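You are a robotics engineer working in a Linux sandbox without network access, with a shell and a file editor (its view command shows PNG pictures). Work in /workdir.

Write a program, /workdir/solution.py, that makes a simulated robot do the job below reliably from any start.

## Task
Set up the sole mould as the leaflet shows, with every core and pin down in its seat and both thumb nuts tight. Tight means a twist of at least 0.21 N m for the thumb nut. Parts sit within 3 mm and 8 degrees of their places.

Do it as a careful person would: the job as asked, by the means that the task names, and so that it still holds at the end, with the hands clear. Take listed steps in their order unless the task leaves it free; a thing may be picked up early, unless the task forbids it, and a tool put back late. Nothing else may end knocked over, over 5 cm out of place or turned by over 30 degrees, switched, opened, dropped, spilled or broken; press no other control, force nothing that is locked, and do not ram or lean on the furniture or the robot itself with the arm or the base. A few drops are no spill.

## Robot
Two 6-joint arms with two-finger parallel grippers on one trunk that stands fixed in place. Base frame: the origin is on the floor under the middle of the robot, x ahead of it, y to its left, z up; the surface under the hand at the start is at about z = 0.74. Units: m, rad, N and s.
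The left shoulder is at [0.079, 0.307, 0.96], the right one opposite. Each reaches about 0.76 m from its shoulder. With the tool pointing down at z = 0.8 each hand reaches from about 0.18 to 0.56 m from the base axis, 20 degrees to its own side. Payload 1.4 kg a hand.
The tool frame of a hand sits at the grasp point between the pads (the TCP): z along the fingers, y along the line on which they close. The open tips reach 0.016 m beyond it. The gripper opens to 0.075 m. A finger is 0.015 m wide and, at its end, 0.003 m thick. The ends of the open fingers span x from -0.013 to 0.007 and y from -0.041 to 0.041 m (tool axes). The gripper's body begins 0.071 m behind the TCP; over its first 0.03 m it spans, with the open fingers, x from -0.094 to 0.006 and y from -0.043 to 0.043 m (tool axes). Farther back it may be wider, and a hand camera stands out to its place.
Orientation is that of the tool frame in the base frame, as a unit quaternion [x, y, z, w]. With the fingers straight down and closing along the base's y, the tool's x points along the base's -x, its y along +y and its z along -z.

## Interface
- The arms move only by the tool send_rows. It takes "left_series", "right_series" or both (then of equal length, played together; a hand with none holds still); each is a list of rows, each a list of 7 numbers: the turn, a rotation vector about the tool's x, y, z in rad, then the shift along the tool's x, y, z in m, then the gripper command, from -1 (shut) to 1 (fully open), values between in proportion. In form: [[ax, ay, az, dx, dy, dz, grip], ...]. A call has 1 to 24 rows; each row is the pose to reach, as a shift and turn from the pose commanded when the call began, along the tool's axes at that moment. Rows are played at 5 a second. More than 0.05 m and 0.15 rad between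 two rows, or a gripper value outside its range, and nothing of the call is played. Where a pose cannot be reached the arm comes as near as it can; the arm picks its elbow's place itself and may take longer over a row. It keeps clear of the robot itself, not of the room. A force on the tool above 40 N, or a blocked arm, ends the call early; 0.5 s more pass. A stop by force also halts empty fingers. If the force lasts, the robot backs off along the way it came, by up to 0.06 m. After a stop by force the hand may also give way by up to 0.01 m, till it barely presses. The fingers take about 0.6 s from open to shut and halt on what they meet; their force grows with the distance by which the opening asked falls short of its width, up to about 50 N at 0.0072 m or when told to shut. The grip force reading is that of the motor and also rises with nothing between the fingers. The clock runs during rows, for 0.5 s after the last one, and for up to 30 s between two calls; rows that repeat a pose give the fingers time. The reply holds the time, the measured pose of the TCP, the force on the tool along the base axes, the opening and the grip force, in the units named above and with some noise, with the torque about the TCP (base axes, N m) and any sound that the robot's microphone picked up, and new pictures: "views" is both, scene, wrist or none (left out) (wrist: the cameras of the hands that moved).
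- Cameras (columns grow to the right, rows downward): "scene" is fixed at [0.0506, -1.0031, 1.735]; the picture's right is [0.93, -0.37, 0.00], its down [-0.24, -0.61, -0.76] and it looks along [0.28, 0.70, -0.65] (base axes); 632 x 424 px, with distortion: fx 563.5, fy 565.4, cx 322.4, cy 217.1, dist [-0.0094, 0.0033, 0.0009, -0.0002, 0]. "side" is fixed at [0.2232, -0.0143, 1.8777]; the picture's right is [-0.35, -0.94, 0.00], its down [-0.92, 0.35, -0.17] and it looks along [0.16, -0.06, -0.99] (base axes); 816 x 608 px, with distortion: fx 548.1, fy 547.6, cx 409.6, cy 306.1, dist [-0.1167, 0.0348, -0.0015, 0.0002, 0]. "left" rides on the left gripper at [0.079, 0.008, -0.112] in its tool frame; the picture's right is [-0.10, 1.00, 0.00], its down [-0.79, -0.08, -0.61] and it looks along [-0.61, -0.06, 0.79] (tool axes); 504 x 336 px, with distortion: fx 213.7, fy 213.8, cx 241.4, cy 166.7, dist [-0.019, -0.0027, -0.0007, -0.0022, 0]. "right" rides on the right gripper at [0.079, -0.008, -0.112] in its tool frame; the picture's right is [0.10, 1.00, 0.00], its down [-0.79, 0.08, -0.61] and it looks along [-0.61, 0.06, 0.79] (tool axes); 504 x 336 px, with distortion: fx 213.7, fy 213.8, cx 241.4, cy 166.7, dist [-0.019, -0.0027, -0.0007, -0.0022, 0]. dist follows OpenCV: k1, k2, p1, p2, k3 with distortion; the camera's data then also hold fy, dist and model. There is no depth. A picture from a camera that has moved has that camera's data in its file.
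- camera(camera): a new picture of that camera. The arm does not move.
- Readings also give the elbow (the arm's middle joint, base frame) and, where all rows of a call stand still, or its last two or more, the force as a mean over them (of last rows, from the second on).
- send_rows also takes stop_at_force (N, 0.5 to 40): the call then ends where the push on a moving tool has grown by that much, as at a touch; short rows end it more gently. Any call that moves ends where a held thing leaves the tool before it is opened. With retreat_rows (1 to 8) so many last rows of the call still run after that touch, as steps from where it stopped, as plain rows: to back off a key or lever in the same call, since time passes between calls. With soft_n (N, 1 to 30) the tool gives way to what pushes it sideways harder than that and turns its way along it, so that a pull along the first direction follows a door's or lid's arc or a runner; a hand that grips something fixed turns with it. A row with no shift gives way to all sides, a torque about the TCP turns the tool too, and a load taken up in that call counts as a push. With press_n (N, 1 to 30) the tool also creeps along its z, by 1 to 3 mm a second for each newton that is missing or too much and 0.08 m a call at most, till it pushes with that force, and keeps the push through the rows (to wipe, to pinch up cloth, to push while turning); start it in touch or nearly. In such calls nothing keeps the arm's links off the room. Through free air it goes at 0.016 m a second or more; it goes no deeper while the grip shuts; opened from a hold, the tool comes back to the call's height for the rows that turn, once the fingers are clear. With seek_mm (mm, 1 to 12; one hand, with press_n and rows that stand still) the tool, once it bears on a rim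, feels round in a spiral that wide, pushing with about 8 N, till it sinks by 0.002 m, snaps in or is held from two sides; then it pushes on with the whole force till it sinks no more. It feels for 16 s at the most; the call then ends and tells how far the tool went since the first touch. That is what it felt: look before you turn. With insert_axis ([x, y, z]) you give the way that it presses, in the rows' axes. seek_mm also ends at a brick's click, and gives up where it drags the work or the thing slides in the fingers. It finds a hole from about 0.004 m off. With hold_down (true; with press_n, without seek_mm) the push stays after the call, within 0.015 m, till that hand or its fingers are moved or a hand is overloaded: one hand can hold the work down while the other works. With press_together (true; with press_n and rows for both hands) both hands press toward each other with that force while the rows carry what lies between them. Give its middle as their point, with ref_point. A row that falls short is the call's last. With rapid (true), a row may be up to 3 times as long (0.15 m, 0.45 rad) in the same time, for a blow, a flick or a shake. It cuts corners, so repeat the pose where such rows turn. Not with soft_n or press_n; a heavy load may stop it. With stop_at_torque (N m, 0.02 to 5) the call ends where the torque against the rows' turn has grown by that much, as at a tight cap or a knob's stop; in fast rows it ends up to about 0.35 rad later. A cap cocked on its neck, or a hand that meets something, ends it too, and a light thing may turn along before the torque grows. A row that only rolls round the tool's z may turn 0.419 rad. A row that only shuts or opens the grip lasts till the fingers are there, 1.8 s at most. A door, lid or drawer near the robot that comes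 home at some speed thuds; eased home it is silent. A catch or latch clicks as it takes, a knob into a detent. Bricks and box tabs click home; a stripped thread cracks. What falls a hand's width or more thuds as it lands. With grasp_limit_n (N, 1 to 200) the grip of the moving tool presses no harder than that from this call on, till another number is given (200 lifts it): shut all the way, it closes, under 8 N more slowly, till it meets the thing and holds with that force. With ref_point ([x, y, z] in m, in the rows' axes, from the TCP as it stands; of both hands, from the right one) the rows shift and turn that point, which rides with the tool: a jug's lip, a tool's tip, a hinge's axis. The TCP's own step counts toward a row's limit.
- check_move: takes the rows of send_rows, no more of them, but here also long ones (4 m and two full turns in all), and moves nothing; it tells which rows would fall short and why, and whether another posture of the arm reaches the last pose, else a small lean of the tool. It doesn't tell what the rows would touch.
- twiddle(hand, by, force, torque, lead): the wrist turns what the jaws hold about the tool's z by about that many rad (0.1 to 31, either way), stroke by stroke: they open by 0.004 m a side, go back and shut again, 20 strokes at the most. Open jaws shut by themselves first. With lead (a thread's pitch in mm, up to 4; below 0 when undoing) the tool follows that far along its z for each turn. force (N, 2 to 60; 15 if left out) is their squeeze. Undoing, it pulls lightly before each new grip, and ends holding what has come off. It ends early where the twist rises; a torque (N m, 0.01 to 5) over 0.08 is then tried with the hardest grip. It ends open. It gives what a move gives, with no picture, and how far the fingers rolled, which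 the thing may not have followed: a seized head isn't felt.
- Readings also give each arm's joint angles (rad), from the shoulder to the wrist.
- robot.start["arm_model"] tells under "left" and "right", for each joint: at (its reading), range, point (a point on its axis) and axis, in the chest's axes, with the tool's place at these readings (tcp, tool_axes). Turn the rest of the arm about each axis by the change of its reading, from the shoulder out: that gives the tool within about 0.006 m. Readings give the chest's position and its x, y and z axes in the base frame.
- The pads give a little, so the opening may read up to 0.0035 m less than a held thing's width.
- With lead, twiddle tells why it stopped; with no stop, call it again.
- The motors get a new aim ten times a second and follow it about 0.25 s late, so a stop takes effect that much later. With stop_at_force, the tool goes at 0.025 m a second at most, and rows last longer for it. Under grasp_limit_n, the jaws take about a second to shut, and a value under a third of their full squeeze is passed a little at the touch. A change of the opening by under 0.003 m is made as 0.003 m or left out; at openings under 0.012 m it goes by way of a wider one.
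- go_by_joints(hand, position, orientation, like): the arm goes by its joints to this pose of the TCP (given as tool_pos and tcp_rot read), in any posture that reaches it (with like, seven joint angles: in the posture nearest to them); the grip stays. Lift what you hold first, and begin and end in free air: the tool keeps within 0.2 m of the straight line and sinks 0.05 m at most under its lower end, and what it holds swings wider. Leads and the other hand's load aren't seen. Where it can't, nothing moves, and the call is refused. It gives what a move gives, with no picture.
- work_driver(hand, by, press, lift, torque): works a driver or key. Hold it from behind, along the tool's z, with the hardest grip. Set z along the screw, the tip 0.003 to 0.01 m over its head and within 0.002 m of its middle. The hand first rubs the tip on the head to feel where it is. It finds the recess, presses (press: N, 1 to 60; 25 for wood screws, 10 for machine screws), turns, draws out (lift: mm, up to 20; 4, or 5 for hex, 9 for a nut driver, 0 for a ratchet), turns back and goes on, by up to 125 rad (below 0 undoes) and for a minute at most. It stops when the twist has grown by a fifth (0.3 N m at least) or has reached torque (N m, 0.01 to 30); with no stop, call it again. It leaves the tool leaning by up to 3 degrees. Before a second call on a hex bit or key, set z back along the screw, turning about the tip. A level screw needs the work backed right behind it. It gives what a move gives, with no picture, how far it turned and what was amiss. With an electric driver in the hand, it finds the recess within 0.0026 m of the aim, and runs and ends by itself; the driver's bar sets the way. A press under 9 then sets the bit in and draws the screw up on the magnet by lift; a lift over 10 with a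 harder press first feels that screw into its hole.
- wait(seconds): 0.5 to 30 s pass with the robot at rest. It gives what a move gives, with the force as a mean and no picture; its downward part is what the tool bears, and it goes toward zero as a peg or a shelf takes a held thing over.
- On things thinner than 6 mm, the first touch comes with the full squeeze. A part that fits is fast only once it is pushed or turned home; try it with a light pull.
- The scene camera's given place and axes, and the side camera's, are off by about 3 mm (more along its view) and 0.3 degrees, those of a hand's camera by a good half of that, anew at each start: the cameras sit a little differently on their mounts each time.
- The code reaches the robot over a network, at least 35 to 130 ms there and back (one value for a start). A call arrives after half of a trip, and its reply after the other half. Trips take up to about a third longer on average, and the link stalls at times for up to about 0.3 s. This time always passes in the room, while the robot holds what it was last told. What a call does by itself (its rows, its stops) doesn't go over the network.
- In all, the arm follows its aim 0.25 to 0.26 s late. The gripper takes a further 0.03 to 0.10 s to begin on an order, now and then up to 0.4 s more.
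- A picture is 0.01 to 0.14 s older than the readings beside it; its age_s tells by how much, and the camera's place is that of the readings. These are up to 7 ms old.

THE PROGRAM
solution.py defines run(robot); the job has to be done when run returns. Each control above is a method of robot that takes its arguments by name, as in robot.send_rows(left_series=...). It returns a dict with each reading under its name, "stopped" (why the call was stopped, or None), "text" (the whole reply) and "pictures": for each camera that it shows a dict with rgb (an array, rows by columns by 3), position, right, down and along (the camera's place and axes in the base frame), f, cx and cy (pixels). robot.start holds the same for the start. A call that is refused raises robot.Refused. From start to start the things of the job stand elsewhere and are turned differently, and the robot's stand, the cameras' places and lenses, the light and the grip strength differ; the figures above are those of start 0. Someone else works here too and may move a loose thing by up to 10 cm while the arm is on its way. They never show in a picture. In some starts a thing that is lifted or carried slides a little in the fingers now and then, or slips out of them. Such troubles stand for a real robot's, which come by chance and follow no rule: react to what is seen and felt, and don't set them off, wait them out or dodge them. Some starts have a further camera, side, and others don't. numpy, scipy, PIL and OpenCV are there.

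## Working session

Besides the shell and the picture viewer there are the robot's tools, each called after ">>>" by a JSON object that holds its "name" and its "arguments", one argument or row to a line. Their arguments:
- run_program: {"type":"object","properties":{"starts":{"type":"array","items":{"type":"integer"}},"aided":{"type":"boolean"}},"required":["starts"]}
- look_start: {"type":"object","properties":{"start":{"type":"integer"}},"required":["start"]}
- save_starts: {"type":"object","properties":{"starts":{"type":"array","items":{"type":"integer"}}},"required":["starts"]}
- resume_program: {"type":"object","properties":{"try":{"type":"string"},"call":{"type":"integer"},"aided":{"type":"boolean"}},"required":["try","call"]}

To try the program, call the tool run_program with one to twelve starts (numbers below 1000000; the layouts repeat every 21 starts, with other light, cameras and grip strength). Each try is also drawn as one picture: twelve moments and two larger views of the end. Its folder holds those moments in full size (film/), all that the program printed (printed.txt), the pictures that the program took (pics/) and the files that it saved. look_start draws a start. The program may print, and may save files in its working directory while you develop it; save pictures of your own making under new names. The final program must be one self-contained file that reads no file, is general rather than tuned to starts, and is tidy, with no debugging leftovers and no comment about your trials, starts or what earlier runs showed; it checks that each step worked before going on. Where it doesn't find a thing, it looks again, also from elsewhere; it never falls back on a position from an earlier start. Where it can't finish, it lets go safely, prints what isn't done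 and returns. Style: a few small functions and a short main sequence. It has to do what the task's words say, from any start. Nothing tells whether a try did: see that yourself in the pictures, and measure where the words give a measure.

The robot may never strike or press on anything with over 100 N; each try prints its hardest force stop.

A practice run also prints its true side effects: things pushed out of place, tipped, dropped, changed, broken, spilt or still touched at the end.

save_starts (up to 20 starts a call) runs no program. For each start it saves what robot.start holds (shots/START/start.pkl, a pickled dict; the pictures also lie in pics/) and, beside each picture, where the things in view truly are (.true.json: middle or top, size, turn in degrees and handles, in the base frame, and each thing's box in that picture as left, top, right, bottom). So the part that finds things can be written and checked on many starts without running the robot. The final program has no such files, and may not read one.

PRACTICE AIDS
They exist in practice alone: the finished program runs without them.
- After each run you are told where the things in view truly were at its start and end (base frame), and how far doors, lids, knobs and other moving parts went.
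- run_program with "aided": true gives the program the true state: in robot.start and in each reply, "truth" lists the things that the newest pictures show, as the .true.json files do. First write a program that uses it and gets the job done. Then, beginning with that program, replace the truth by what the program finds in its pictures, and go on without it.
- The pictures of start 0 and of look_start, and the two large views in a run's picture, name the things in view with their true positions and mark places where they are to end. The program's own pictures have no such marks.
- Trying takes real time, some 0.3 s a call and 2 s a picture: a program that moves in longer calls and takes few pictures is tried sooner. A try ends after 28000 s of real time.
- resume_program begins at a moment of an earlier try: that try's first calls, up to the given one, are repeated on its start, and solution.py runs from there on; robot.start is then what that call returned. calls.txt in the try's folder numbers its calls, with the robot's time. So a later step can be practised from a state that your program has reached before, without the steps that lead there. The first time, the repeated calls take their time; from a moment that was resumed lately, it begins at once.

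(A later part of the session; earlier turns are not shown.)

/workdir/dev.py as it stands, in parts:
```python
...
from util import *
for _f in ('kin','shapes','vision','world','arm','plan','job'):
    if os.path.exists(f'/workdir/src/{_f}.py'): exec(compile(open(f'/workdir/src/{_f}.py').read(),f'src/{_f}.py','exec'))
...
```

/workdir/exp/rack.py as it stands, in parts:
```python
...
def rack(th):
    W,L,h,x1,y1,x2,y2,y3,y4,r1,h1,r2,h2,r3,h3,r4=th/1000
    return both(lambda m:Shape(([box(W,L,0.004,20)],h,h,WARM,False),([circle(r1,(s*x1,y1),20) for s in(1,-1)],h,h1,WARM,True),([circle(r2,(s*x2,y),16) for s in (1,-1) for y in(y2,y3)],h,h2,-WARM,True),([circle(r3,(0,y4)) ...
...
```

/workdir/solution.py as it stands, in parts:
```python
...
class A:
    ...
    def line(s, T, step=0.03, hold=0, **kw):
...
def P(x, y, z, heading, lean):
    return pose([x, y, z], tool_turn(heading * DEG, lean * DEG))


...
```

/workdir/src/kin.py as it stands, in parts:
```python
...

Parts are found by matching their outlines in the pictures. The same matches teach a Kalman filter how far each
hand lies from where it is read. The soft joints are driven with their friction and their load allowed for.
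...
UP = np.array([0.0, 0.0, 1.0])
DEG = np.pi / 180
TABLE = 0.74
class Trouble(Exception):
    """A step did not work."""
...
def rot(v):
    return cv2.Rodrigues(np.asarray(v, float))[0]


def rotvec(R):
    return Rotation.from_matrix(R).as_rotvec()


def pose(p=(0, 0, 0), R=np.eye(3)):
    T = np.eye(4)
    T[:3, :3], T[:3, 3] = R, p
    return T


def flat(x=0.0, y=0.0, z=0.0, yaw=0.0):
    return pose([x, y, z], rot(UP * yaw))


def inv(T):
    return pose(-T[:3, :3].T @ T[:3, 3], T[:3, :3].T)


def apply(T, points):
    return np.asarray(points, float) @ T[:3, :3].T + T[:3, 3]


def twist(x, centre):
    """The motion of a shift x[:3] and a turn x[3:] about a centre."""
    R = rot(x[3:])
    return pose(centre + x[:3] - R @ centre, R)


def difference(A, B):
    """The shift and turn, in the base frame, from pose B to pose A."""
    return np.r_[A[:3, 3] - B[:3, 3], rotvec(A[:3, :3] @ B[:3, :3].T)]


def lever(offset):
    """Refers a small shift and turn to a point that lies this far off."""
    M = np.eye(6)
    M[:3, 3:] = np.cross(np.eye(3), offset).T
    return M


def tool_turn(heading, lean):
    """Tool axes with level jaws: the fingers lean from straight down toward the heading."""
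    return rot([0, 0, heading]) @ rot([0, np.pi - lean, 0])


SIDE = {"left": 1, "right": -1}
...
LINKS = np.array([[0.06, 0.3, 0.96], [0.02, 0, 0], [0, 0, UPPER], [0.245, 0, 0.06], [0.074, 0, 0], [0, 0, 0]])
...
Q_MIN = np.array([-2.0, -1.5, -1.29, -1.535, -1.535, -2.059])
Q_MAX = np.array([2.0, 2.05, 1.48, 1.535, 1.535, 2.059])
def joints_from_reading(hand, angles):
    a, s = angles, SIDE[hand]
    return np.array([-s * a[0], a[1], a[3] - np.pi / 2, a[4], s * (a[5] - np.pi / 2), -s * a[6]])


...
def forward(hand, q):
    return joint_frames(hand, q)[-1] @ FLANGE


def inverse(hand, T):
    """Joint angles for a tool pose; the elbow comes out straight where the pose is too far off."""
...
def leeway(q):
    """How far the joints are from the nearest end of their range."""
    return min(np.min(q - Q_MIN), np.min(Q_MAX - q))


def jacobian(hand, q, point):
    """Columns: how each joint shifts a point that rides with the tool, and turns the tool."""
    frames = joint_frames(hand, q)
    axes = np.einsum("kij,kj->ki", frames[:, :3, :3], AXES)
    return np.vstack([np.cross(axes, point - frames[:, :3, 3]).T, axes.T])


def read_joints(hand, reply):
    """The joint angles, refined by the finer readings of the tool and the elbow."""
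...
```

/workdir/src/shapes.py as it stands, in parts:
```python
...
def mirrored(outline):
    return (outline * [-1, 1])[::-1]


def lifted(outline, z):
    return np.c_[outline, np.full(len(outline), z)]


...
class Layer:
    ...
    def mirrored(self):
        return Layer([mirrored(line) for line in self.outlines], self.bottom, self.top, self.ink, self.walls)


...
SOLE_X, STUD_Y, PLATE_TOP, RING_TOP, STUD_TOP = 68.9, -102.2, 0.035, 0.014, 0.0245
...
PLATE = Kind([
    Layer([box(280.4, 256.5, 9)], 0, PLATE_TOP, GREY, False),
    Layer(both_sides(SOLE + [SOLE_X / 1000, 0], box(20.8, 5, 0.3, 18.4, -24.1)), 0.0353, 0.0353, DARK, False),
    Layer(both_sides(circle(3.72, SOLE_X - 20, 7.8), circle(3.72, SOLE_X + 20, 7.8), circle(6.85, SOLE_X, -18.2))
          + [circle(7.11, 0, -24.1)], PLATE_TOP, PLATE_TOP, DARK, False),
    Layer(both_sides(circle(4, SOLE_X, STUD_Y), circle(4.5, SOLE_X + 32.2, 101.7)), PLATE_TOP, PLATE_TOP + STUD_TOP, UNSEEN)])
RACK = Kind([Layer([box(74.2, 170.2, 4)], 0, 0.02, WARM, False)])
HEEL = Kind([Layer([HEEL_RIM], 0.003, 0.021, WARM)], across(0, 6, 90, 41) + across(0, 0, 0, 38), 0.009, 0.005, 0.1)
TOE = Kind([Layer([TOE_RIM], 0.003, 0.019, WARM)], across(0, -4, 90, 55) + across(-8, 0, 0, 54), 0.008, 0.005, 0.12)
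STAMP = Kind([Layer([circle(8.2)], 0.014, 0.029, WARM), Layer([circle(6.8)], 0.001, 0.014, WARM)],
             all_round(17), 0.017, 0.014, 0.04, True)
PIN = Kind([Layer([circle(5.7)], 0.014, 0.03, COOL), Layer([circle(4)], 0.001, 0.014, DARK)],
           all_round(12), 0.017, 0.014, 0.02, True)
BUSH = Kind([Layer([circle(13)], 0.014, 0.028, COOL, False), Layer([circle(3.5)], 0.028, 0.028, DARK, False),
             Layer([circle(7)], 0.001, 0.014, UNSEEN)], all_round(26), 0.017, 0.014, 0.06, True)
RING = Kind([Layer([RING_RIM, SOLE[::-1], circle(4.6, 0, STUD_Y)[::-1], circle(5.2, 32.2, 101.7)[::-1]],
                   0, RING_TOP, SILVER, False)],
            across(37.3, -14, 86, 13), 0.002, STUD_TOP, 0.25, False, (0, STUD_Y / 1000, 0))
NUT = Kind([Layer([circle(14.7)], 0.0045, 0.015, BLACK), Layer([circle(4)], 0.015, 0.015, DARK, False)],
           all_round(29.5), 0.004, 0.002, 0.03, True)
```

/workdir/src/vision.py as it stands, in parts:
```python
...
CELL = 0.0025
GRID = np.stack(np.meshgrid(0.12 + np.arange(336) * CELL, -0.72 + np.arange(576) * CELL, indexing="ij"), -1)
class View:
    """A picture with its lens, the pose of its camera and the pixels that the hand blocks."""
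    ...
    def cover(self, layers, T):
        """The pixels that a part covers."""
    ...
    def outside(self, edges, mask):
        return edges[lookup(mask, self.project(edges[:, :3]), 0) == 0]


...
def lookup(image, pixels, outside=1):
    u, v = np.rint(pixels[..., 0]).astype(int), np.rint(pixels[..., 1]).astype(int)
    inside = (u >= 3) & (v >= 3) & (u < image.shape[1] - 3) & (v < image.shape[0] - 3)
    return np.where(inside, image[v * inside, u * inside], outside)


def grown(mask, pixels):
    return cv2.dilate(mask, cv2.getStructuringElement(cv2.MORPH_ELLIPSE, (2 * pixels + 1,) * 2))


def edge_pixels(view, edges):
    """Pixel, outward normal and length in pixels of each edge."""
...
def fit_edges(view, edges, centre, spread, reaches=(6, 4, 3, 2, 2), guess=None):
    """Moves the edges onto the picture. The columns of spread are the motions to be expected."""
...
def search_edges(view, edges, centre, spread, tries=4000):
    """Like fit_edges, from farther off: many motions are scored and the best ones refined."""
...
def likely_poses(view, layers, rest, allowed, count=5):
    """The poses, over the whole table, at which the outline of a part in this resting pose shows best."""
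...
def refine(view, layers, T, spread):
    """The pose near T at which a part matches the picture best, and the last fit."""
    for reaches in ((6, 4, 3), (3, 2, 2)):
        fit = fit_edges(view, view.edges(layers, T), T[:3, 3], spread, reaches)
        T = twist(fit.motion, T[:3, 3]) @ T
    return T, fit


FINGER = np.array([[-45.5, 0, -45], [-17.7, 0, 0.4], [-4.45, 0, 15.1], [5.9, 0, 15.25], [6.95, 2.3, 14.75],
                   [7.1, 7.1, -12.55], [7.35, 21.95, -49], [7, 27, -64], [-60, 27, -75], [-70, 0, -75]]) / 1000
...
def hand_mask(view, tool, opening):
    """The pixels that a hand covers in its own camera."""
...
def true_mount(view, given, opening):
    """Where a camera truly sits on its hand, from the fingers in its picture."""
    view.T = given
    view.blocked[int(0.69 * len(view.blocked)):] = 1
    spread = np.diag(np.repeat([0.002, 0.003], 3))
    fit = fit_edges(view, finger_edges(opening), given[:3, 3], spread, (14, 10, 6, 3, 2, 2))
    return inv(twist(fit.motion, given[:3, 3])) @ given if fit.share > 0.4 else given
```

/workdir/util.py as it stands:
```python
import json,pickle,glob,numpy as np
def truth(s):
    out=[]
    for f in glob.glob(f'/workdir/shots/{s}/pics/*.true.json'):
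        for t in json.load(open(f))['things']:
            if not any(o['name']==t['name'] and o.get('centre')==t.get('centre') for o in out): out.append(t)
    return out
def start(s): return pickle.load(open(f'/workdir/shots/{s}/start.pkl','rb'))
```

```bash
cd /workdir; cat > src/world.py <<'E'


# ---------------------------------------------------------------- what lies where

PLANAR = np.eye(6)[:, [0, 1, 5]]
SCATTER = np.diag(np.repeat([0.0006, 0.002], 3) ** 2)
ARM_DOUBT = np.r_[7, 10, 10, [30] * 3, [12] * 12, 7, 7, 2, 6, 6, [0.7] * 3, [2] * 3, [1] * 6, [0.6] * 3, [2] * 3] / 1000


@dataclass(eq=False)
class Thing:
    """A part, placed relative to its parent: the plate, the rack, an arm, or None for the table."""
    name: str
    kind: Kind
    seat: np.ndarray = None
    parent: object = None
    local: np.ndarray = None
    slots: np.ndarray = None

    @property
    def known(self):
        return self.local is not None and getattr(self.parent, "known", True)

    @property
    def T(self):
        return self.local if self.parent is None else self.parent.T @ self.local

    @property
    def place(self):
        return self.T[:3, 3]


def list_parts(rack):
    """The loose parts, in the leaflet's order."""
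    def seat(x, y, sunk):
        return flat(x / 1000, y / 1000, PLATE_TOP - sunk)

    def racked(name, kind, x, y, slot):
        return Thing(name, kind, seat(x, y, kind.depth), rack, flat(*np.divide(slot, 1000), 0.006))

    def handed(kind, side):
        return kind if side > 0 else kind.mirrored()

    sides = (("left", -1), ("right", 1))
    return [
        *(Thing(f"{name} heel core", HEEL, seat(s * SOLE_X, -53.9, HEEL.depth)) for name, s in sides),
        *(Thing(f"{name} toe core", handed(TOE, s), seat(s * SOLE_X, 53, TOE.depth)) for name, s in sides),
        *(racked(f"{name} size stamp", STAMP, s * SOLE_X, -18.2, (20 * s, -62)) for name, s in sides),
        *(racked(f"{which} strap pin of the {name} sole", PIN, s * SOLE_X + 20 * k, 7.8, (20 * k, 2 + 20 * s))
          for (name, s), (which, k) in product(sides, sides)),
        racked("sprue bush", BUSH, 0, -24.1, (0, 64)),
        *(Thing(f"{name} ring", handed(RING, s), seat(s * SOLE_X, 0, 0)) for name, s in sides),
        *(Thing(f"{name} thumb nut", NUT, seat(s * SOLE_X, STUD_Y, NUT.depth - STUD_TOP)) for name, s in sides)]


class World:
    """The things, and one Kalman filter over their places on the table and the errors of both arms."""

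    def __init__(self, robot):
        self.robot = robot
        self.plate, self.rack = Thing("plate", PLATE), Thing("pin rack", RACK)
        self.parts = list_parts(self.rack)
        self.things = [self.plate, self.rack, *self.parts]
        self.arms = [Arm(self, hand, np.arange(len(ARM_DOUBT)) + k * len(ARM_DOUBT)) for k, hand in enumerate(SIDE)]
        for k, thing in enumerate(self.things):
            thing.slots = 2 * len(ARM_DOUBT) + 3 * k + np.arange(3)
        self.P = np.diag(np.r_[ARM_DOUBT, ARM_DOUBT, np.zeros(3 * len(self.things))] ** 2)

    def blur(self, slots, keep, noise):
        self.P[slots] *= keep
        self.P[:, slots] *= keep
        self.P[np.ix_(slots, slots)] += noise

    def put(self, thing, T, doubt=0.005):
        """Notes that a thing lies free, about there."""
        thing.parent, thing.local = None, T
        self.blur(thing.slots, 0, np.diag([doubt, doubt, doubt * 10]) ** 2)

    def known(self):
        return [thing for thing in self.things if thing.known]

    def edges(self, view, thing, covers):
        """The edges of a thing and of what stands in it, without those that other things may hide."""
        found = []
        for member in self.known():
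            if thing in (member, member.parent):
                others = [mask for other, mask in covers.items() if other not in (member, member.parent)]
                found.append(view.outside(view.edges(member.kind.layers, member.T), sum(others, 0 * view.blocked)))
        return np.vstack(found)

    def covers(self, view):
        return {thing: grown(view.cover(thing.kind.layers, thing.T), 2) for thing in self.known()}

    def relation(self, arm, thing):
        """How the filter's unknowns move a thing as a hand sees it, and the spread of that motion."""
        tool, A = arm.model(arm.q, arm.play)
        H = np.zeros((6, len(self.P)))
        H[:, arm.slots], H[:, thing.slots] = -A, lever(tool[:3, 3] - thing.place) @ PLANAR
        return H, H @ self.P @ H.T + SCATTER / 16

    def correct(self, dx):
        for arm in self.arms:
            arm.errors += dx[arm.slots]
        for thing in self.known():
            if thing.parent is None:
                thing.local = twist(PLANAR @ dx[thing.slots], thing.place) @ thing.local

    def learn(self, arm, thing, fit):
        """Takes in where a hand's camera has shown a thing."""
        info, dx = fit.info / 4, np.zeros(len(self.P))
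        in_tool = inv(arm.T) @ twist(fit.motion, arm.place) @ thing.T
        surprise = fit.motion @ np.linalg.solve(np.eye(6) + info @ self.relation(arm, thing)[1], info) @ fit.motion
        if surprise > 30 and thing is self.plate:
            self.blur(arm.slots[-6:], 1, SCATTER * 9)
        elif surprise > 30:
            self.put(thing, thing.T)
        note("learn", thing=thing.name, surprise=surprise, share=fit.share, length=fit.length, motion=fit.motion)  # dev
        for _ in range(2):
            H, S = self.relation(arm, thing)
            gain = self.P @ H.T @ np.linalg.solve(np.eye(6) + info @ S, info)
            step = gain @ (lever(arm.place - thing.place) @ difference(arm.T @ in_tool, thing.T) + H @ dx) - dx
            self.correct(step)
            dx += step
        drop = gain @ H @ self.P
        self.P -= (drop + drop.T) / 2

    def sight(self, arm, view, thing, covers):
        """Looks for a thing where it should be, and learns from it. Tells whether it is there."""
        view.T = arm.T @ arm.mount
        edges, S = self.edges(view, thing, covers), self.relation(arm, thing)[1]
        spread = np.linalg.cholesky(S)
        fit = fit_edges(view, edges, arm.place, 2 * spread)
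        if fit.length and (fit.share < 0.55 or S[3, 3] > 0.01 ** 2):
            wider = np.linalg.cholesky(S + SCATTER * 16)
            fit = max(fit, search_edges(view, edges, arm.place, wider), key=lambda f: f.share ** 2 * f.length)
        enough = min(300, 0.45 * edge_pixels(view, edges)[2].sum()) if fit.length else 1
        if fit.share < 0.55 or fit.length < max(enough, 40):
            note("miss", thing=thing.name, share=fit.share, length=fit.length)  # dev
            return False
        self.learn(arm, thing, fit)
        view.T = arm.T @ arm.mount
        return True

    def look(self, arm):
        """Takes a picture with a hand and learns from it. Gives the view and the things that it confirms."""
        view = arm.picture()
        covers = self.covers(view)
        near = [thing for thing in self.known() if thing.parent is None and covers[thing].any()
                and np.linalg.norm(thing.place - view.T[:3, 3]) < 0.5]
        seen = [thing for thing in near if self.sight(arm, view, thing, covers)]
        note("look", hand=arm.hand, tool=arm.T, cam=view.T, opening=arm.opening, seen=[t.name for t in seen], held=arm.held and arm.held.name,  # dev
             things={t.name: t.T for t in self.known()}, q=arm.q, aim=arm.aim)  # dev
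        return view, seen

    def heights(self, without=()):
        """How high the things stand over each cell of the table, with a margin round them."""
        top = np.full(GRID.shape[:2], TABLE, np.float32)
        for thing in set(self.known()) - set(without):
            for layer in thing.kind.layers:
                rims = [apply(thing.T, lifted(line, layer.top)) for line in layer.outlines]
                cells = [np.int32((rim[:, :2] - GRID[0, 0]) / CELL * 8)[:, ::-1] for rim in rims]
                top = np.maximum(top, cv2.fillPoly(0 * top, cells, float(rims[0][:, 2].max()), shift=3))
        return grown(top, 1)

    def detect(self, view, thing, spread):
        """Searches a whole picture for a thing. Gives its pose, or None."""
        free = self.heights([thing, *(part for part in self.parts if part.parent is thing)]) < TABLE + 0.001
        layers = thing.kind.layers
        T, fit = best_match(view, layers, likely_poses(view, layers, flat(z=TABLE), free), spread)
        note("detect", thing=thing.name, T=T, share=fit.share, length=fit.length)  # dev
        return T if quality(view, layers, T, fit) > 0.6 else None


def quality(view, layers, T, fit):
    """The share of a fit, lessened where much of the part is out of sight."""
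    return fit.share * min(1.0, fit.length / edge_pixels(view, view.edges(layers, T))[2].sum() / 0.6)


def best_match(view, layers, poses, spread):
    return max((refine(view, layers, T, spread) for T in poses), key=lambda match: quality(view, layers, *match))
E
cat > src/arm.py <<'E'


# ---------------------------------------------------------------- moving an arm

STIFFNESS = np.array([80, 80, 80, 10, 10, 10.0])
BAND = np.array([7, 32, 21, 25, 17, 15]) / 1000       # how far friction makes a joint trail its aim
SAG = np.array([0, -8, 0, -3, 0, 0]) / 1000
BACKLASH = np.array([2, 0.5, 0.5, 1, 1.5, 1]) / 1000
KICK = np.array([18, 65, 40, 38, 30, 28]) / 1000      # a short kick of the aim that just stirs a joint
KICK_GAIN = np.array([0.3, 0.5, 0.5, 0.25, 0.27, 0.33])
KICK_SCATTER = np.array([2.5, 5, 7, 3, 2, 1.5]) / 1000
WIDEST = 0.075


class Arm:
    """An arm: its readings, the model of their errors, and its moves."""

    def __init__(self, world, hand, slots):
        self.world, self.robot, self.hand, self.slots = world, world.robot, hand, slots
        self.base = LINKS[0] * [1, SIDE[hand], 1]
        self.errors = np.r_[np.zeros(22), -10, np.zeros(6), -3, -1.5, -0.7, -1.3, -2.5, -1.3, np.zeros(6)] / 1000
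        self.held, self.grip, self.play = None, 1.0, np.zeros(6)
        start = self.robot.start
        self.q = self.aim = joints_from_reading(hand, start["arm_model"][hand]["at"])
        self.opening = start[hand + "_grip_width"]
        view = View(start["pictures"][hand])
        self.given_mount = inv(forward(hand, self.q)) @ view.T
        self.mount = true_mount(view, self.given_mount, self.opening)

    def model(self, q, play=0):
        """The true pose of the tool at these readings, and how it depends on the errors: those of the joints,
        the stand and the tool, the play in the gears, and a rest that holds only near the present posture."""
        x = self.errors
        by_joint = np.hstack([np.eye(6), np.diag(np.sin(q)), np.diag(np.cos(q))])
        q = q + by_joint @ x[:18] + play * x[29:35]
        T = forward(self.hand, q)
        J = jacobian(self.hand, q, T[:3, 3])
        A = np.hstack([J @ by_joint, lever(T[:3, 3] - self.base)[:, :5], np.kron(np.eye(2), T[:3, :3]), J * play, np.eye(6)])
        return twist(np.r_[x[18:23], 0], self.base) @ twist(x[35:], T[:3, 3]) @ T @ pose(x[23:26], rot(x[26:29])), A

    @property
    def T(self):
        return self.model(self.q, self.play)[0]

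    @property
    def place(self):
        return self.T[:3, 3]

    def solve(self, T):
        """The readings at which the tool truly has this pose."""
        q = inverse(self.hand, T)
        for _ in range(3):
            q = inverse(self.hand, forward(self.hand, q) @ inv(self.model(q)[0]) @ T)
        return q

    def solve_near(self, T):
        """Like solve, but draws the pose toward the arm's base until it is within reach."""
        inward = (self.base - T[:3, 3]) * [1, 1, 0]
        for share in np.arange(0, 0.3, 0.004):
            q = self.solve(pose(inward * share) @ T)
            if q[2] > Q_MIN[2] + 0.08:
                break
        return np.clip(q, Q_MIN, Q_MAX)

    def take_reading(self, q):
        keep = np.exp(-np.linalg.norm(q - self.q) / 0.7)
        self.errors[35:] *= keep
        self.world.blur(self.slots[35:], keep, SCATTER * (1 - keep ** 2))
        self.q, self.play = q, np.clip((self.aim - self.rest(q)) / BAND, -1, 1)

    def take_reply(self, reply):
        self.take_reading(read_joints(self.hand, reply))
        self.opening = reply[self.hand + "_grip_width"]
        slack = jacobian(self.hand, self.q, self.place) * BACKLASH / 2
        self.world.blur(self.slots[35:], 1, slack @ slack.T)
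        note("state", hand=self.hand, q=self.q, aim=self.aim, tool=self.T, rest=self.rest(self.q), held=self.held and self.held.name, opening=self.opening)  # dev

    def picture(self):
        view = View(self.robot.camera(camera=self.hand)["pictures"][self.hand])
        self.take_reading(inverse(self.hand, view.T @ inv(self.given_mount)))
        view.T = self.T @ self.mount
        view.blocked = hand_mask(view, self.T, self.opening)
        return view

    def rest(self, q, push=(0, 0, 0)):
        """The aim at which the joints just bear the load at q, and add a push at the tool."""
        tool = forward(self.hand, q)
        torque = jacobian(self.hand, q, tool[:3, 3])[:3].T @ push
        if self.held:
            torque += jacobian(self.hand, q, (tool @ self.held.local)[:3, 3])[2] * self.held.kind.mass * 9.81
        return q + SAG + torque / STIFFNESS

    def anchor(self):
        """Aims at where the arm stands, so that the commanded pose is known again."""
        self.aim = np.clip(self.q, Q_MIN, Q_MAX)
        T = forward(self.hand, self.aim)
        self.take_reply(self.robot.go_by_joints(hand=self.hand, position=T[:3, 3].tolist(),
                                                orientation=Rotation.from_matrix(T[:3, :3]).as_quat().tolist()))

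    def send(self, aims):
        """Plays joint aims, one a row."""
        aims = np.clip(aims, Q_MIN, Q_MAX)
        note("send", hand=self.hand, aims=aims, q=self.q)  # dev
        for first in range(0, len(aims), 24):
            back = inv(forward(self.hand, self.aim))
            steps = [back @ forward(self.hand, q) for q in aims[first:first + 24]]
            rows = [[*rotvec(D[:3, :3]).tolist(), *D[:3, 3].tolist(), self.grip] for D in steps]
            reply = self.robot.send_rows(**{self.hand + "_series": rows}, rapid=True)
            self.aim = aims[first:first + 24][-1]
            self.take_reply(reply)
            if reply["stopped"] or "out of reach" in reply["text"]:
                self.anchor()
                raise Trouble(f"the {self.hand} arm stopped: {reply['stopped'] or 'out of reach'}")

    def follow(self, path):
        """Goes through joint angles, with the aim ahead by what friction and load take."""
        aims, way, last = [], np.zeros(6), self.q
        for q in path:
            way, last = np.clip(way + (q - last) / 0.005, -1, 1), q
            aims.append(self.rest(q) + way * BAND)
        self.send(aims + aims[-1:])

    def swing(self, goal):
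        """Goes by the joints, without dipping under the lower end of the way."""
        ends = [forward(self.hand, q)[:3, 3] for q in (self.q, goal)]
        rows = max(np.abs(goal - self.q).max() / 0.16, np.linalg.norm(ends[1] - ends[0]) / 0.028)
        path = [self.q + (goal - self.q) * share for share in eased(rows)]
        for q in path:
            place = forward(self.hand, q)[:3, 3]
            q[1] += max(0, min(ends[0][2], ends[1][2]) - place[2]) / min(jacobian(self.hand, q, place)[2, 1], -0.2)
        self.follow(path)

    def glide(self, T, step=0.012):
        """Takes the tool to a pose along a straight line."""
        start = self.T
        motion = difference(T, start)
        rows = max(np.linalg.norm(motion[:3]) / step, np.linalg.norm(motion[3:]) / 0.15)
        self.follow([self.solve_near(twist(motion * share, start[:3, 3]) @ start) for share in eased(rows)])

    def nudge(self, dq, extra):
        """Moves joints by less than their friction band, with a short kick."""
        way, rest = np.sign(dq), self.rest(self.q)
        kick = way * KICK + dq / KICK_GAIN + extra
        self.send([rest - 0.8 * way * BAND, rest + kick, rest - 0.8 * way * BAND, rest + dq / 2])

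    def set_jaws(self, opening):
        self.grip = float(np.clip(2 * opening / WIDEST - 1, -1, 1))
        self.send([self.rest(self.q)] * 4)


def eased(rows):
    """Shares of a way that starts and ends gently."""
    count = int(rows) + 3
    return 0.5 - 0.5 * np.cos(np.pi * np.arange(1, count + 1) / count)
E
cat > src/plan.py <<'E'


# ---------------------------------------------------------------- choosing grips and viewpoints

PAD = np.array([0.0005, 0, 0.008])
LEANS = np.arange(-20, 50, 3) * DEG
CARRY = TABLE + 0.1


@dataclass
class Carry:
    """A way to move a part: the arm, the pose of the tool on the part, and the pose that the part ends in."""
    arm: Arm
    grip: tuple
    hold: np.ndarray
    goal: np.ndarray
    cost: float


def hold_pose(kind, grip, lean):
    """The pose of the tool on a part."""
    R = tool_turn(grip[2], lean)
    return pose([*(grip[:2] - (R @ PAD)[:2]), kind.tips - (FINGER[1:5] @ R[2]).min()], R)


def hand_points(opening):
    """Points on the fingers, the gripper's body and the camera, in the tool frame."""
    finger = np.vstack([np.linspace(a, b, 8) for a, b in zip(FINGER, np.roll(FINGER, -1, 0))]) + [0, opening / 2, 0]
    body = list(product(np.linspace(-0.094, 0.006, 8), np.linspace(0, 0.05, 5), [-0.068]))
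    camera = list(product([0.06, 0.08, 0.103], np.linspace(0, 0.032, 5), [-0.092, -0.11, -0.135]))
    half = np.vstack([finger, body, camera])
    return np.vstack([half, half * [1, -1, 1]])


def height_at(heights, points):
    cells = np.rint((points[..., :2] - GRID[0, 0]) / CELL)
    return lookup(heights, cells[..., ::-1], TABLE)


def strain(arm, tool, heights, points):
    """How awkward a tool pose is; infinite where it is out of reach or the hand would touch something."""
    if leeway(inverse(arm.hand, pose((arm.base - tool[:3, 3]) * 0.04) @ tool)) < -0.02:
        return np.inf
    q, points = arm.solve(tool), apply(tool, points)
    floor = height_at(heights, points)
    if leeway(q) < 0.1 or q[2] < -1.1 or np.any(points[:, 2] < floor + 0.001):
        return np.inf
    return 0.05 / leeway(q) ** 2


def open_width(grip):
    return min(grip[3] + 0.018, WIDEST)


def best_carry(arms, kind, start, goal, heights):
    """The least awkward way to take a part from one pose to another with one grip, or None."""
    found = []
    for arm, lean in product(arms, LEANS):
        holds = [hold_pose(kind, grip, lean) for grip in kind.grips]
        taking = [strain(arm, start @ hold, heights, hand_points(open_width(grip))) for grip, hold in zip(kind.grips, holds)]
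        if min(taking) == np.inf:
            continue
        setting = [strain(arm, goal @ hold, heights, hand_points(grip[3] + 0.01)) for grip, hold in zip(kind.grips, holds)]
        for i, k in product(range(len(holds)), repeat=2):
            if i == k or kind.round:
                turn = kind.grips[k][2] - kind.grips[i][2]
                cost = taking[i] + setting[k] + ((lean + 0.2) / 0.6) ** 2 + (3 if kind is STAMP else 0.05) * (i != k)
                found.append((cost, arm, kind.grips[i], holds[i], turn))
    cost, arm, grip, hold, turn = min(found, key=lambda way: way[0], default=[np.inf] * 5)
    return Carry(arm, grip, hold, goal @ flat(yaw=turn), cost) if cost < np.inf else None


def clear_spot(world, heights):
    """A free place on the table in front of the plate, where both arms reach."""
    room = cv2.distanceTransform(np.uint8(heights < TABLE + 0.001), cv2.DIST_L2, 5) * CELL
    wish = [world.plate.place[0] - 0.225, 0]
    cost = np.linalg.norm(GRID - wish, axis=2) - 3 * np.minimum(room, 0.085)
    return GRID[np.unravel_index(np.argmin(cost), cost.shape)]


def plan_carry(world, part, arms):
    """The next carry toward a part's seat, and whether it ends there; else it ends on the table, for a new grip."""
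    heights, seat = world.heights([part]), world.plate.T @ part.seat
    direct = best_carry(arms, part.kind, part.T, seat, heights)
    if direct and direct.cost < 4:
        return direct, True
    ways = [(direct.cost, direct, True)] if direct else []
    for yaw in np.array([0] if part.kind.round else [0, 30, -30, 60, -60]) * DEG:
        stop = flat(*clear_spot(world, heights), TABLE, yaw) @ pose(R=seat[:3, :3])
        first, second = best_carry(world.arms, part.kind, part.T, stop, heights), best_carry(arms, part.kind, stop, seat, heights)
        if first and second:
            ways.append((0.3 * first.cost + second.cost + 1, first, False))
    if not ways:
        raise Trouble("no grip reaches it")
    return min(ways, key=lambda way: way[0])[1:]


def viewpoints(arm, point, distance):
    """Joint angles from which a hand's camera sees a point, the steepest views first."""
    found, aim = [], arm.mount[:3, :3] @ [0, -0.15, 1]
    for heading, lean in product(np.arange(-150, 151, 15) * DEG, np.arange(-35, 30, 7) * DEG):
        R = tool_turn(heading, lean)
        tool = pose(point - R @ (aim * distance + arm.mount[:3, 3]), R)
        tool[2, 3] = max(tool[2, 3], CARRY)
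        q = inverse(arm.hand, tool)
        if leeway(q) > 0.12 and tool[0, 3] > 0.28 and tool[1, 3] * SIDE[arm.hand] > -0.15:
            found.append(((R @ aim)[2] + 0.05 * abs(q[5]), q))
    return [q for _, q in sorted(found, key=lambda view: view[0])]
E
cat > src/job.py <<'E'


# ---------------------------------------------------------------- finding things

def rise(arm, height=CARRY):
    if arm.place[2] < height - 0.015:
        arm.glide(pose(UP * (height - arm.place[2])) @ arm.T)


def park(arm):
    home = inverse(arm.hand, pose([0.3, 0.42 * SIDE[arm.hand], TABLE + 0.19], tool_turn(0, 0)))
    if np.abs(arm.q - home).max() > 0.1:
        rise(arm)
        arm.swing(home)


def travel(world, arm, q):
    """Takes an arm to a posture above the things, with the other arm out of its way."""
    for other in world.arms:
        if other is not arm:
            park(other)
    rise(arm)
    arm.swing(q)


def recognise(world, arm, view, things):
    """Searches a hand's picture for the things whose place isn't known."""
    for thing in things:
        if not thing.known and thing.parent is None:
            _, A = arm.model(arm.q)
            tilt = np.sqrt(np.diag(A @ world.P[np.ix_(arm.slots, arm.slots)] @ A.T)[3:5].max())
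            T = world.detect(view, thing, np.diag([0.005, 0.005, 0.002 + tilt / 5, tilt, tilt, 0.15]))
            if T is not None:
                world.put(thing, T, 0.02)
                if not world.sight(arm, view, thing, world.covers(view)):
                    thing.local = None


def survey(world, arm, point, distance=0.33, choice=0):
    views = viewpoints(arm, np.r_[point[:2], TABLE], distance)
    if views:
        travel(world, arm, views[choice * 7 % len(views)])
        recognise(world, arm, world.look(arm)[0], world.things)


def nearer_arm(world, place):
    return min(world.arms, key=lambda arm: np.linalg.norm(arm.base[:2] - place[:2]))


def locate(world, thing):
    """Finds a thing anew: where a fixed camera suggests, else by looking over the whole table."""
    thing.parent = thing.local = None
    for choice in range(2):
        for name in set(world.robot.start["pictures"]) - set(SIDE):
            view = View(world.robot.camera(camera=name)["pictures"][name])
            T = world.detect(view, thing, np.diag([0.005, 0.005, 0.003, 0.005, 0.005, 0.15]))
            if T is not None:
                survey(world, nearer_arm(world, T[:3, 3]), T[:3, 3], choice=choice)
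            if thing.known:
                return
        for point in np.array(list(product([0.62, 0.4], [0.28, 0, -0.36]))):
            survey(world, nearer_arm(world, point), point, choice=choice)
            if thing.known:
                return
    raise Trouble("it is nowhere to be seen")


def calibrate(world, arm):
    """Looks at the plate from several sides, to learn the errors of an arm."""
    side, count = SIDE[arm.hand], 0
    for x, y, z, heading, lean in [(-10, 3, 15, -20, 0), (-6, 3, 10, 75, -15), (-2, 2, 9, -20, 35), (-8, 5, 10, -120, -10)]:
        place = world.plate.place + np.array([x, y * side, z]) / 100 + UP * PLATE_TOP
        travel(world, arm, arm.solve_near(pose(place, tool_turn(heading * side * DEG, lean * DEG))))
        count += world.plate in world.look(arm)[1]
    if count < 2:
        raise Trouble(f"the {arm.hand} hand doesn't see the plate")


# ---------------------------------------------------------------- taking and setting down

def best_step(J, error):
    """The joint steps that leave the least error, given how unsure a step of each joint is."""
    options = []
    for chosen in map(np.array, product((0, 1), repeat=6)):
        A = J * chosen
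        dq = np.linalg.solve(A.T @ A + np.eye(6) / 0.1 ** 2, A.T @ error)
        options.append((np.sum((error - A @ dq) ** 2) + np.sum((A * KICK_SCATTER) ** 2) / 2 + 9e9 * (not chosen.any()), dq))
    return min(options, key=lambda option: option[0])[1]


def trim(arm, measure, weights, tries=12):
    """Nudges an arm until the weighted error that measure gives is within one. Tells whether it got there."""
    extra = np.zeros((2, 6))
    for _ in range(tries):
        point, error = measure()
        note("trim", error=error, weighted=weights @ error)  # dev
        if np.abs(weights @ error).max() < 1:
            return True
        dq = best_step(weights @ jacobian(arm.hand, arm.q, point), weights @ error)
        before, way = arm.q, (np.int32(dq > 0), np.arange(6))
        if np.abs(dq).max() > 0.03:
            dq *= min(1, 0.15 / np.abs(dq).max())
            arm.follow([before + dq * share for share in eased(0)])
        else:
            arm.nudge(dq, extra[way] * (dq != 0))
            note("nudge", dq=dq, got=arm.q - before, extra=extra[way] * (dq != 0), hand=arm.hand, q=before, held=arm.held and arm.held.name)  # dev
            extra[way] += np.clip((dq - (arm.q - before)) / KICK_GAIN / 2, -0.01, 0.01) * (dq != 0)
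    return False


def confirm(world, arm, part):
    """Makes sure with a hand's camera that a part still lies where it did."""
    carrier = part.parent or part
    view, seen = world.look(arm)
    if carrier not in seen:
        carrier.local = None
        recognise(world, arm, view, [carrier])
        raise Trouble("it is not where it was")


def take(world, part, carry):
    arm = carry.arm
    arm.grip = 2 * open_width(carry.grip) / WIDEST - 1
    tool = part.T @ carry.hold
    travel(world, arm, arm.solve_near(pose(UP * (CARRY - tool[2, 3])) @ tool))
    for height in (0.028, 0):
        confirm(world, arm, part)
        arm.glide(pose(UP * height) @ part.T @ carry.hold)

    def measure():
        confirm(world, arm, part)
        return arm.place, difference(part.T @ carry.hold, arm.T)

    jaws = tool[:3, 1]
    axes = np.array([np.cross(jaws, UP), jaws, UP])
    trim(arm, measure, np.kron(np.eye(2), axes) / np.array([[0.0025, 0.0025, 0.002, 0.025, 0.03, 0.04]]).T, 8)
    arm.set_jaws(0)
    if abs(arm.opening - carry.grip[3]) > 0.005:
        raise Trouble("the jaws didn't close on it")
    world.look(arm)
    local = inv(arm.T) @ part.T
    local[1, 3] -= apply(local, [*carry.grip[:2], part.kind.tips + 0.005])[1]
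    if part.parent is world.rack:
        world.put(world.rack, world.rack.T, 0.003)
    part.parent, part.local, arm.held = arm, local, part
    note("took", thing=part.name, local=local)  # dev
    arm.glide(pose(UP * 0.025) @ arm.T, 0.004)
    world.look(arm)  # dev
    rise(arm, CARRY + 0.01)


def check_hold(world, arm):
    """Looks at what a hand holds and at the things round it."""
    part = arm.held
    view, _ = world.look(arm)
    if arm.opening < 0.004:
        raise Trouble("it slipped out of the fingers")
    R = arm.T[:3, :3]
    spread = lever(part.place - arm.place) @ np.kron(np.eye(2), R) @ np.diag([0.001, 0.0005, 0.001, 0.01, 0.02, 0.01])
    T, fit = refine(view, part.kind.layers, part.T, spread)
    note("inhand", thing=part.name, T=T, share=fit.share, length=fit.length, d=difference(inv(arm.T) @ T, part.local))  # dev
    if fit.share > 0.5 and not part.kind.round:
        part.local = inv(arm.T) @ T


def bring(world, arm, goal):
    """Carries the held part to above its goal, keeping it on this side of the plate's far edge."""
    part, plate = arm.held, world.plate.T
    beyond = apply(inv(plate) @ part.T, lifted(part.kind.layers[0].outlines[0], 0))[:, 1].max() - 0.125
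    if beyond > 0:
        arm.glide(pose(-plate[:3, 1] * beyond) @ arm.T, 0.02)
    tool = goal @ inv(part.local)
    travel(world, arm, arm.solve_near(pose(UP * (CARRY + 0.01 - tool[2, 3])) @ tool))
    check_hold(world, arm)


def let_go(arm):
    arm.held = None
    arm.set_jaws(arm.opening + 0.012)


def lay_down(world, arm, goal):
    """Sets the held part on the table."""
    part = arm.held
    arm.glide(pose(UP * 0.012) @ goal @ inv(part.local))
    arm.glide(pose(UP * -0.003) @ goal @ inv(part.local), 0.004)
    T = part.T
    world.put(part, flat(*T[:2, 3], TABLE, np.arctan2(T[1, 0], T[0, 0])))
    let_go(arm)
    rise(arm)


def lead_error(world, part, seat, height):
    """The leading point of a held part, and how it has to move to stand so high over its seat."""
    lead = pose(part.kind.lead)
    now = part.T @ lead
    return now[:3, 3], difference(pose(UP * height) @ world.plate.T @ seat @ lead, now)


def insert(world, arm, seat):
    """Lowers the held part into its seat, given on the plate."""
    part = arm.held
    hover = part.kind.depth + 0.005

    def measure():
        check_hold(world, arm)
        point, error = lead_error(world, part, seat, hover)
        return point, error + np.r_[slant * 0.005, np.zeros(4)]

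    for _ in range(3):
        arc = jacobian(arm.hand, arm.solve(world.plate.T @ seat @ inv(part.local)), apply(world.plate.T @ seat, part.kind.lead + UP * hover))[:3, 1]
        slant = arc[:2] / arc[2]
        arm.glide(pose([*slant * 0.005, hover]) @ world.plate.T @ seat @ inv(part.local))
        shear = np.eye(6)
        shear[:2, 2] = -slant
        yaw = 0.1 if part.kind.round else 0.008 if part.kind.depth > 0.02 else 0.02
        trim(arm, measure, shear / np.array([[0.0006, 0.0006, 0.003, 0.025, 0.025, yaw]]).T)
        arm.follow([arm.q + np.eye(6)[1] * 0.012 / -arc[2] * share for share in eased(2)])
        check_hold(world, arm)
        error = lead_error(world, part, seat, 0)[1]
        note("lowered", thing=part.name, error=error)  # dev
        if -error[2] < part.kind.depth - 0.0025:
            for push in (2, 5):
                q = arm.solve(pose(UP * error[2]) @ arm.T)
                aim = arm.rest(q, -UP * push) + np.clip((q - arm.q) / 0.005, -1, 1) * BAND
                arm.send([aim + BAND * [1, 0, 1, 1, 1, 1] * np.cos(k * np.pi / 2 + np.array([0, 0, 1.5, 1.5, 0, 1])) for k in range(8)] + [aim])
                check_hold(world, arm)
                error = lead_error(world, part, seat, 0)[1]
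                note("pushed", thing=part.name, error=error)  # dev
            return
        arm.glide(pose(UP * 0.015) @ arm.T)


def fit_part(world, part):
    carrier = part.parent or part
    if not carrier.known:
        locate(world, carrier)
    carry, final = plan_carry(world, part, world.arms)
    note("plan", thing=part.name, hand=carry.arm.hand, grip=carry.grip, hold=carry.hold, cost=carry.cost, final=final)  # dev
    seat = inv(world.plate.T) @ carry.goal
    take(world, part, carry)
    bring(world, carry.arm, carry.goal)
    if not final:
        lay_down(world, carry.arm, carry.goal)
        return False
    insert(world, carry.arm, seat)
    part.parent, part.local = world.plate, seat
    let_go(carry.arm)
    world.look(carry.arm)  # dev
    rise(carry.arm)
    world.look(carry.arm)
    return True


def run(robot):
    robot = logged(robot)  # dev
    world = World(robot)
    for arm in world.arms:
        arm.anchor()
    locate(world, world.plate)
    for arm in world.arms[::-1]:
        calibrate(world, arm)
        survey(world, arm, [0.55, 0.33 * SIDE[arm.hand]])
    for part in world.parts:
        for _ in range(4):
            try:
                if fit_part(world, part):
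                    break
            except Trouble as trouble:
                print(f"{part.name}: {trouble}")
                note("trouble", thing=part.name, text=str(trouble))  # dev
                for arm in world.arms:
                    if arm.held or arm.grip < -0.99:
                        let_go(arm)
                        if part.parent is arm:
                            part.parent = part.local = None
E
cat > src/log.py <<'E'


import pickle
import time as _time
_LOG = []


class Logged:
    def __init__(self, robot):
        self._r = robot
        self.start = robot.start
        self.Refused = robot.Refused
        self._f = open("log.pkl", "wb")
        self.count = 0
        self.note("start", {}, robot.start)

    def note(self, name, args, reply=None):
        pickle.dump((name, args, reply, self.count), self._f)
        self._f.flush()

    def __getattr__(self, name):
        fn = getattr(self._r, name)

        def call(**args):
            reply = fn(**args)
            self.count += 1
            self.note(name, args, reply)
            return reply
        return call


def logged(robot):
    _LOG.append(Logged(robot))
    return _LOG[-1]


def note(name, **args):
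    if _LOG:
        _LOG[-1].note(name, args)
E
cat > build.sh <<'E'
#!/bin/bash
cd /workdir
cat src/kin.py src/log.py src/shapes.py src/vision.py src/world.py src/arm.py src/plan.py src/job.py $1 > solution.py
python3 -c "import ast;ast.parse(open('solution.py').read())" && wc -l solution.py
E
chmod +x build.sh; sed -i "s/('kin','shapes'/('kin','log','shapes'/" dev.py; ./build.sh; df -h /workdir | tail -1; du -sh runs/*; ls runs/005_start2 runs/005_start2/pics | head -20
```

```text
1259 solution.py
/dev/vda        252G  3.4G   78G   5% /
1.6M	runs/003_start2
42M	runs/004_start0
62M	runs/005_start2
62M	runs/005_start32
60M	runs/005_start9
142M	runs/006_start1
9.9M	runs/006_start7
11M	runs/007_start3
10M	runs/007_start5
runs/005_start2:
calls.txt
film
film.png
log.pkl
pics
printed.txt
solution.py

runs/005_start2/pics:
000_left.json
000_left.png
000_right.json
000_right.png
000_scene.json
000_scene.png
000_side.json
000_side.png
007_left.json
007_left.png
```

```bash
cd /workdir; cat >> dev.py <<'E'
class Fake:
    def __init__(s,st): s.start=st
def true_world(s):
    w=World(Fake(start(s)));w.put(w.plate,flat(0.579,-0.05,TABLE,-np.pi/2));tr=truth(s)
    key=lambda n:'heel' if 'heel' in n else 'nut' if 'nut' in n else n.replace('mould ','')
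    for t in w.things[1:]:
        if t.parent is None:
            for o in tr:
                if key(o['name'])==key(t.name): w.put(t,flat(*o['centre'][:2],TABLE,o['yaw']*DEG));tr.remove(o);break
    return w
def lean_of(H): return np.arctan2(-H[2,0],-H[2,2])/DEG
E
cat > /tmp/a.py <<'E'
from dev import *
for s in range(0,21,2):
    t0=time.time();w=true_world(s);line=f'{s}:'
    for p in w.parts:
        line+=' '
        for k in range(3):
            try: c,final=plan_carry(w,p,w.arms)
            except Trouble: line+='X';break
            line+=f'{c.arm.hand[0]}{lean_of(c.hold):.0f}/{c.grip[2]/DEG:.0f}({c.cost:.1f})'
            if final: break
            line+='>';w.put(p,c.goal)
        p.parent,p.local=w.plate,p.seat
    print(line,round(time.time()-t0))
E
python3 - < /tmp/a.py
```

```text
0: l19/90(1.1) l46/90(3.2) l40/90(2.6) l-8/0(0.5)>r31/90(1.7) r28/105(1.7) r16/105(0.8) r37/120(2.2) r31/120(1.8) r22/105(1.2) r19/105(1.1) r25/105(1.4) l22/94(1.2) r13/86(0.8) l31/90(1.7) X 11
2: l19/90(1.1) l46/90(3.2) l40/90(2.6) l13/90(0.7)>r31/90(1.7) r28/105(1.7) r16/105(0.8) r37/120(2.2) r31/120(1.8) r22/105(1.2) r19/105(1.0) r-20/180(1.0) l22/94(1.3) r13/86(0.8) l43/90(2.9) l43/105(2.8) 10
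4: l19/90(1.1) l46/90(3.3) l40/90(2.6) l10/90(0.6)>r31/90(1.7) r28/105(1.7) r16/90(0.9) r37/120(2.2) r31/45(1.8) r22/105(1.2) r19/90(1.1) r22/60(1.2) l22/94(1.2) r28/86(1.5) l31/75(1.8) l31/75(2.0) 9
6: l19/90(1.1) l46/90(3.2) l40/90(2.6) l10/90(0.6)>r31/90(1.7) r28/105(1.7) r16/90(0.9) r37/30(2.2) r31/45(1.8) r22/45(1.3) r22/45(1.2) r22/45(1.4) l22/94(1.2) r13/86(0.8) l37/75(2.2) l31/90(2.0) 9
8: l19/90(1.1) l46/90(3.2) l40/90(2.6) l-5/0(0.5)>r31/90(1.7) r28/105(1.7) r16/90(0.9) r37/75(2.2) r31/45(1.8) r22/105(1.2) r19/45(1.1) r22/60(1.3) l22/94(1.2) r13/86(0.8) l49/75(3.7) l37/90(2.4) 10
10: l19/90(1.1) l46/90(3.2) l40/90(2.6) l-8/0(0.4)>r31/90(1.7) r28/105(1.8) r16/105(0.9) r37/120(2.2) r31/120(1.8) r22/105(1.2) r19/105(1.0) r-20/165(1.0) l34/94(2.0) r13/86(0.8) X X 15
12: l19/90(1.1) l46/90(3.3) l40/90(2.6) l-2/0(0.4)>r31/90(1.7) r28/105(1.7) r16/105(0.8) r37/120(2.2) r31/120(1.8) r22/105(1.2) r19/105(1.0) r22/105(1.2) l22/94(1.2) r13/86(0.8) l34/90(2.1) l31/45(1.8) 11
14: l19/90(1.1) l46/90(3.2) l40/90(2.6) l-8/0(0.5)>r31/90(1.7) r28/105(1.7) r16/105(0.8) r37/120(2.2) r31/120(1.8) r22/105(1.2) r19/105(1.1) r22/105(1.2) l22/94(1.2) r13/86(0.8) X l34/120(2.1) 13
16: l19/90(1.1) l46/90(3.2) l40/90(2.6) l-8/0(0.5)>r31/90(1.7) r28/105(1.7) r16/105(0.8) r37/120(2.2) r31/120(1.8) r22/105(1.2) r19/105(1.1) r-20/165(1.1) l22/94(1.3) r13/86(0.8) l46/90(3.2) l49/105(3.5) 10
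18: l19/90(1.1) l46/90(3.4) l40/90(2.6) l-8/0(0.5)>r31/90(1.7) r28/105(1.7) r16/105(0.8) r37/120(2.2) r31/120(1.8) r22/105(1.2) r19/105(1.0) r-20/345(1.1) l22/94(1.3) r16/86(0.9) l37/60(2.4) l28/75(1.7) 9
20: l19/90(1.1) l46/90(3.2) l40/90(2.6) l-8/0(0.4)>r31/90(1.7) r28/105(1.7) r16/105(0.8) r37/120(2.2) r31/120(1.8) r22/105(1.2) r19/105(1.1) r22/90(1.3) l22/94(1.2) r13/86(0.8) l43/90(3.0) l28/45(1.7) 9
```

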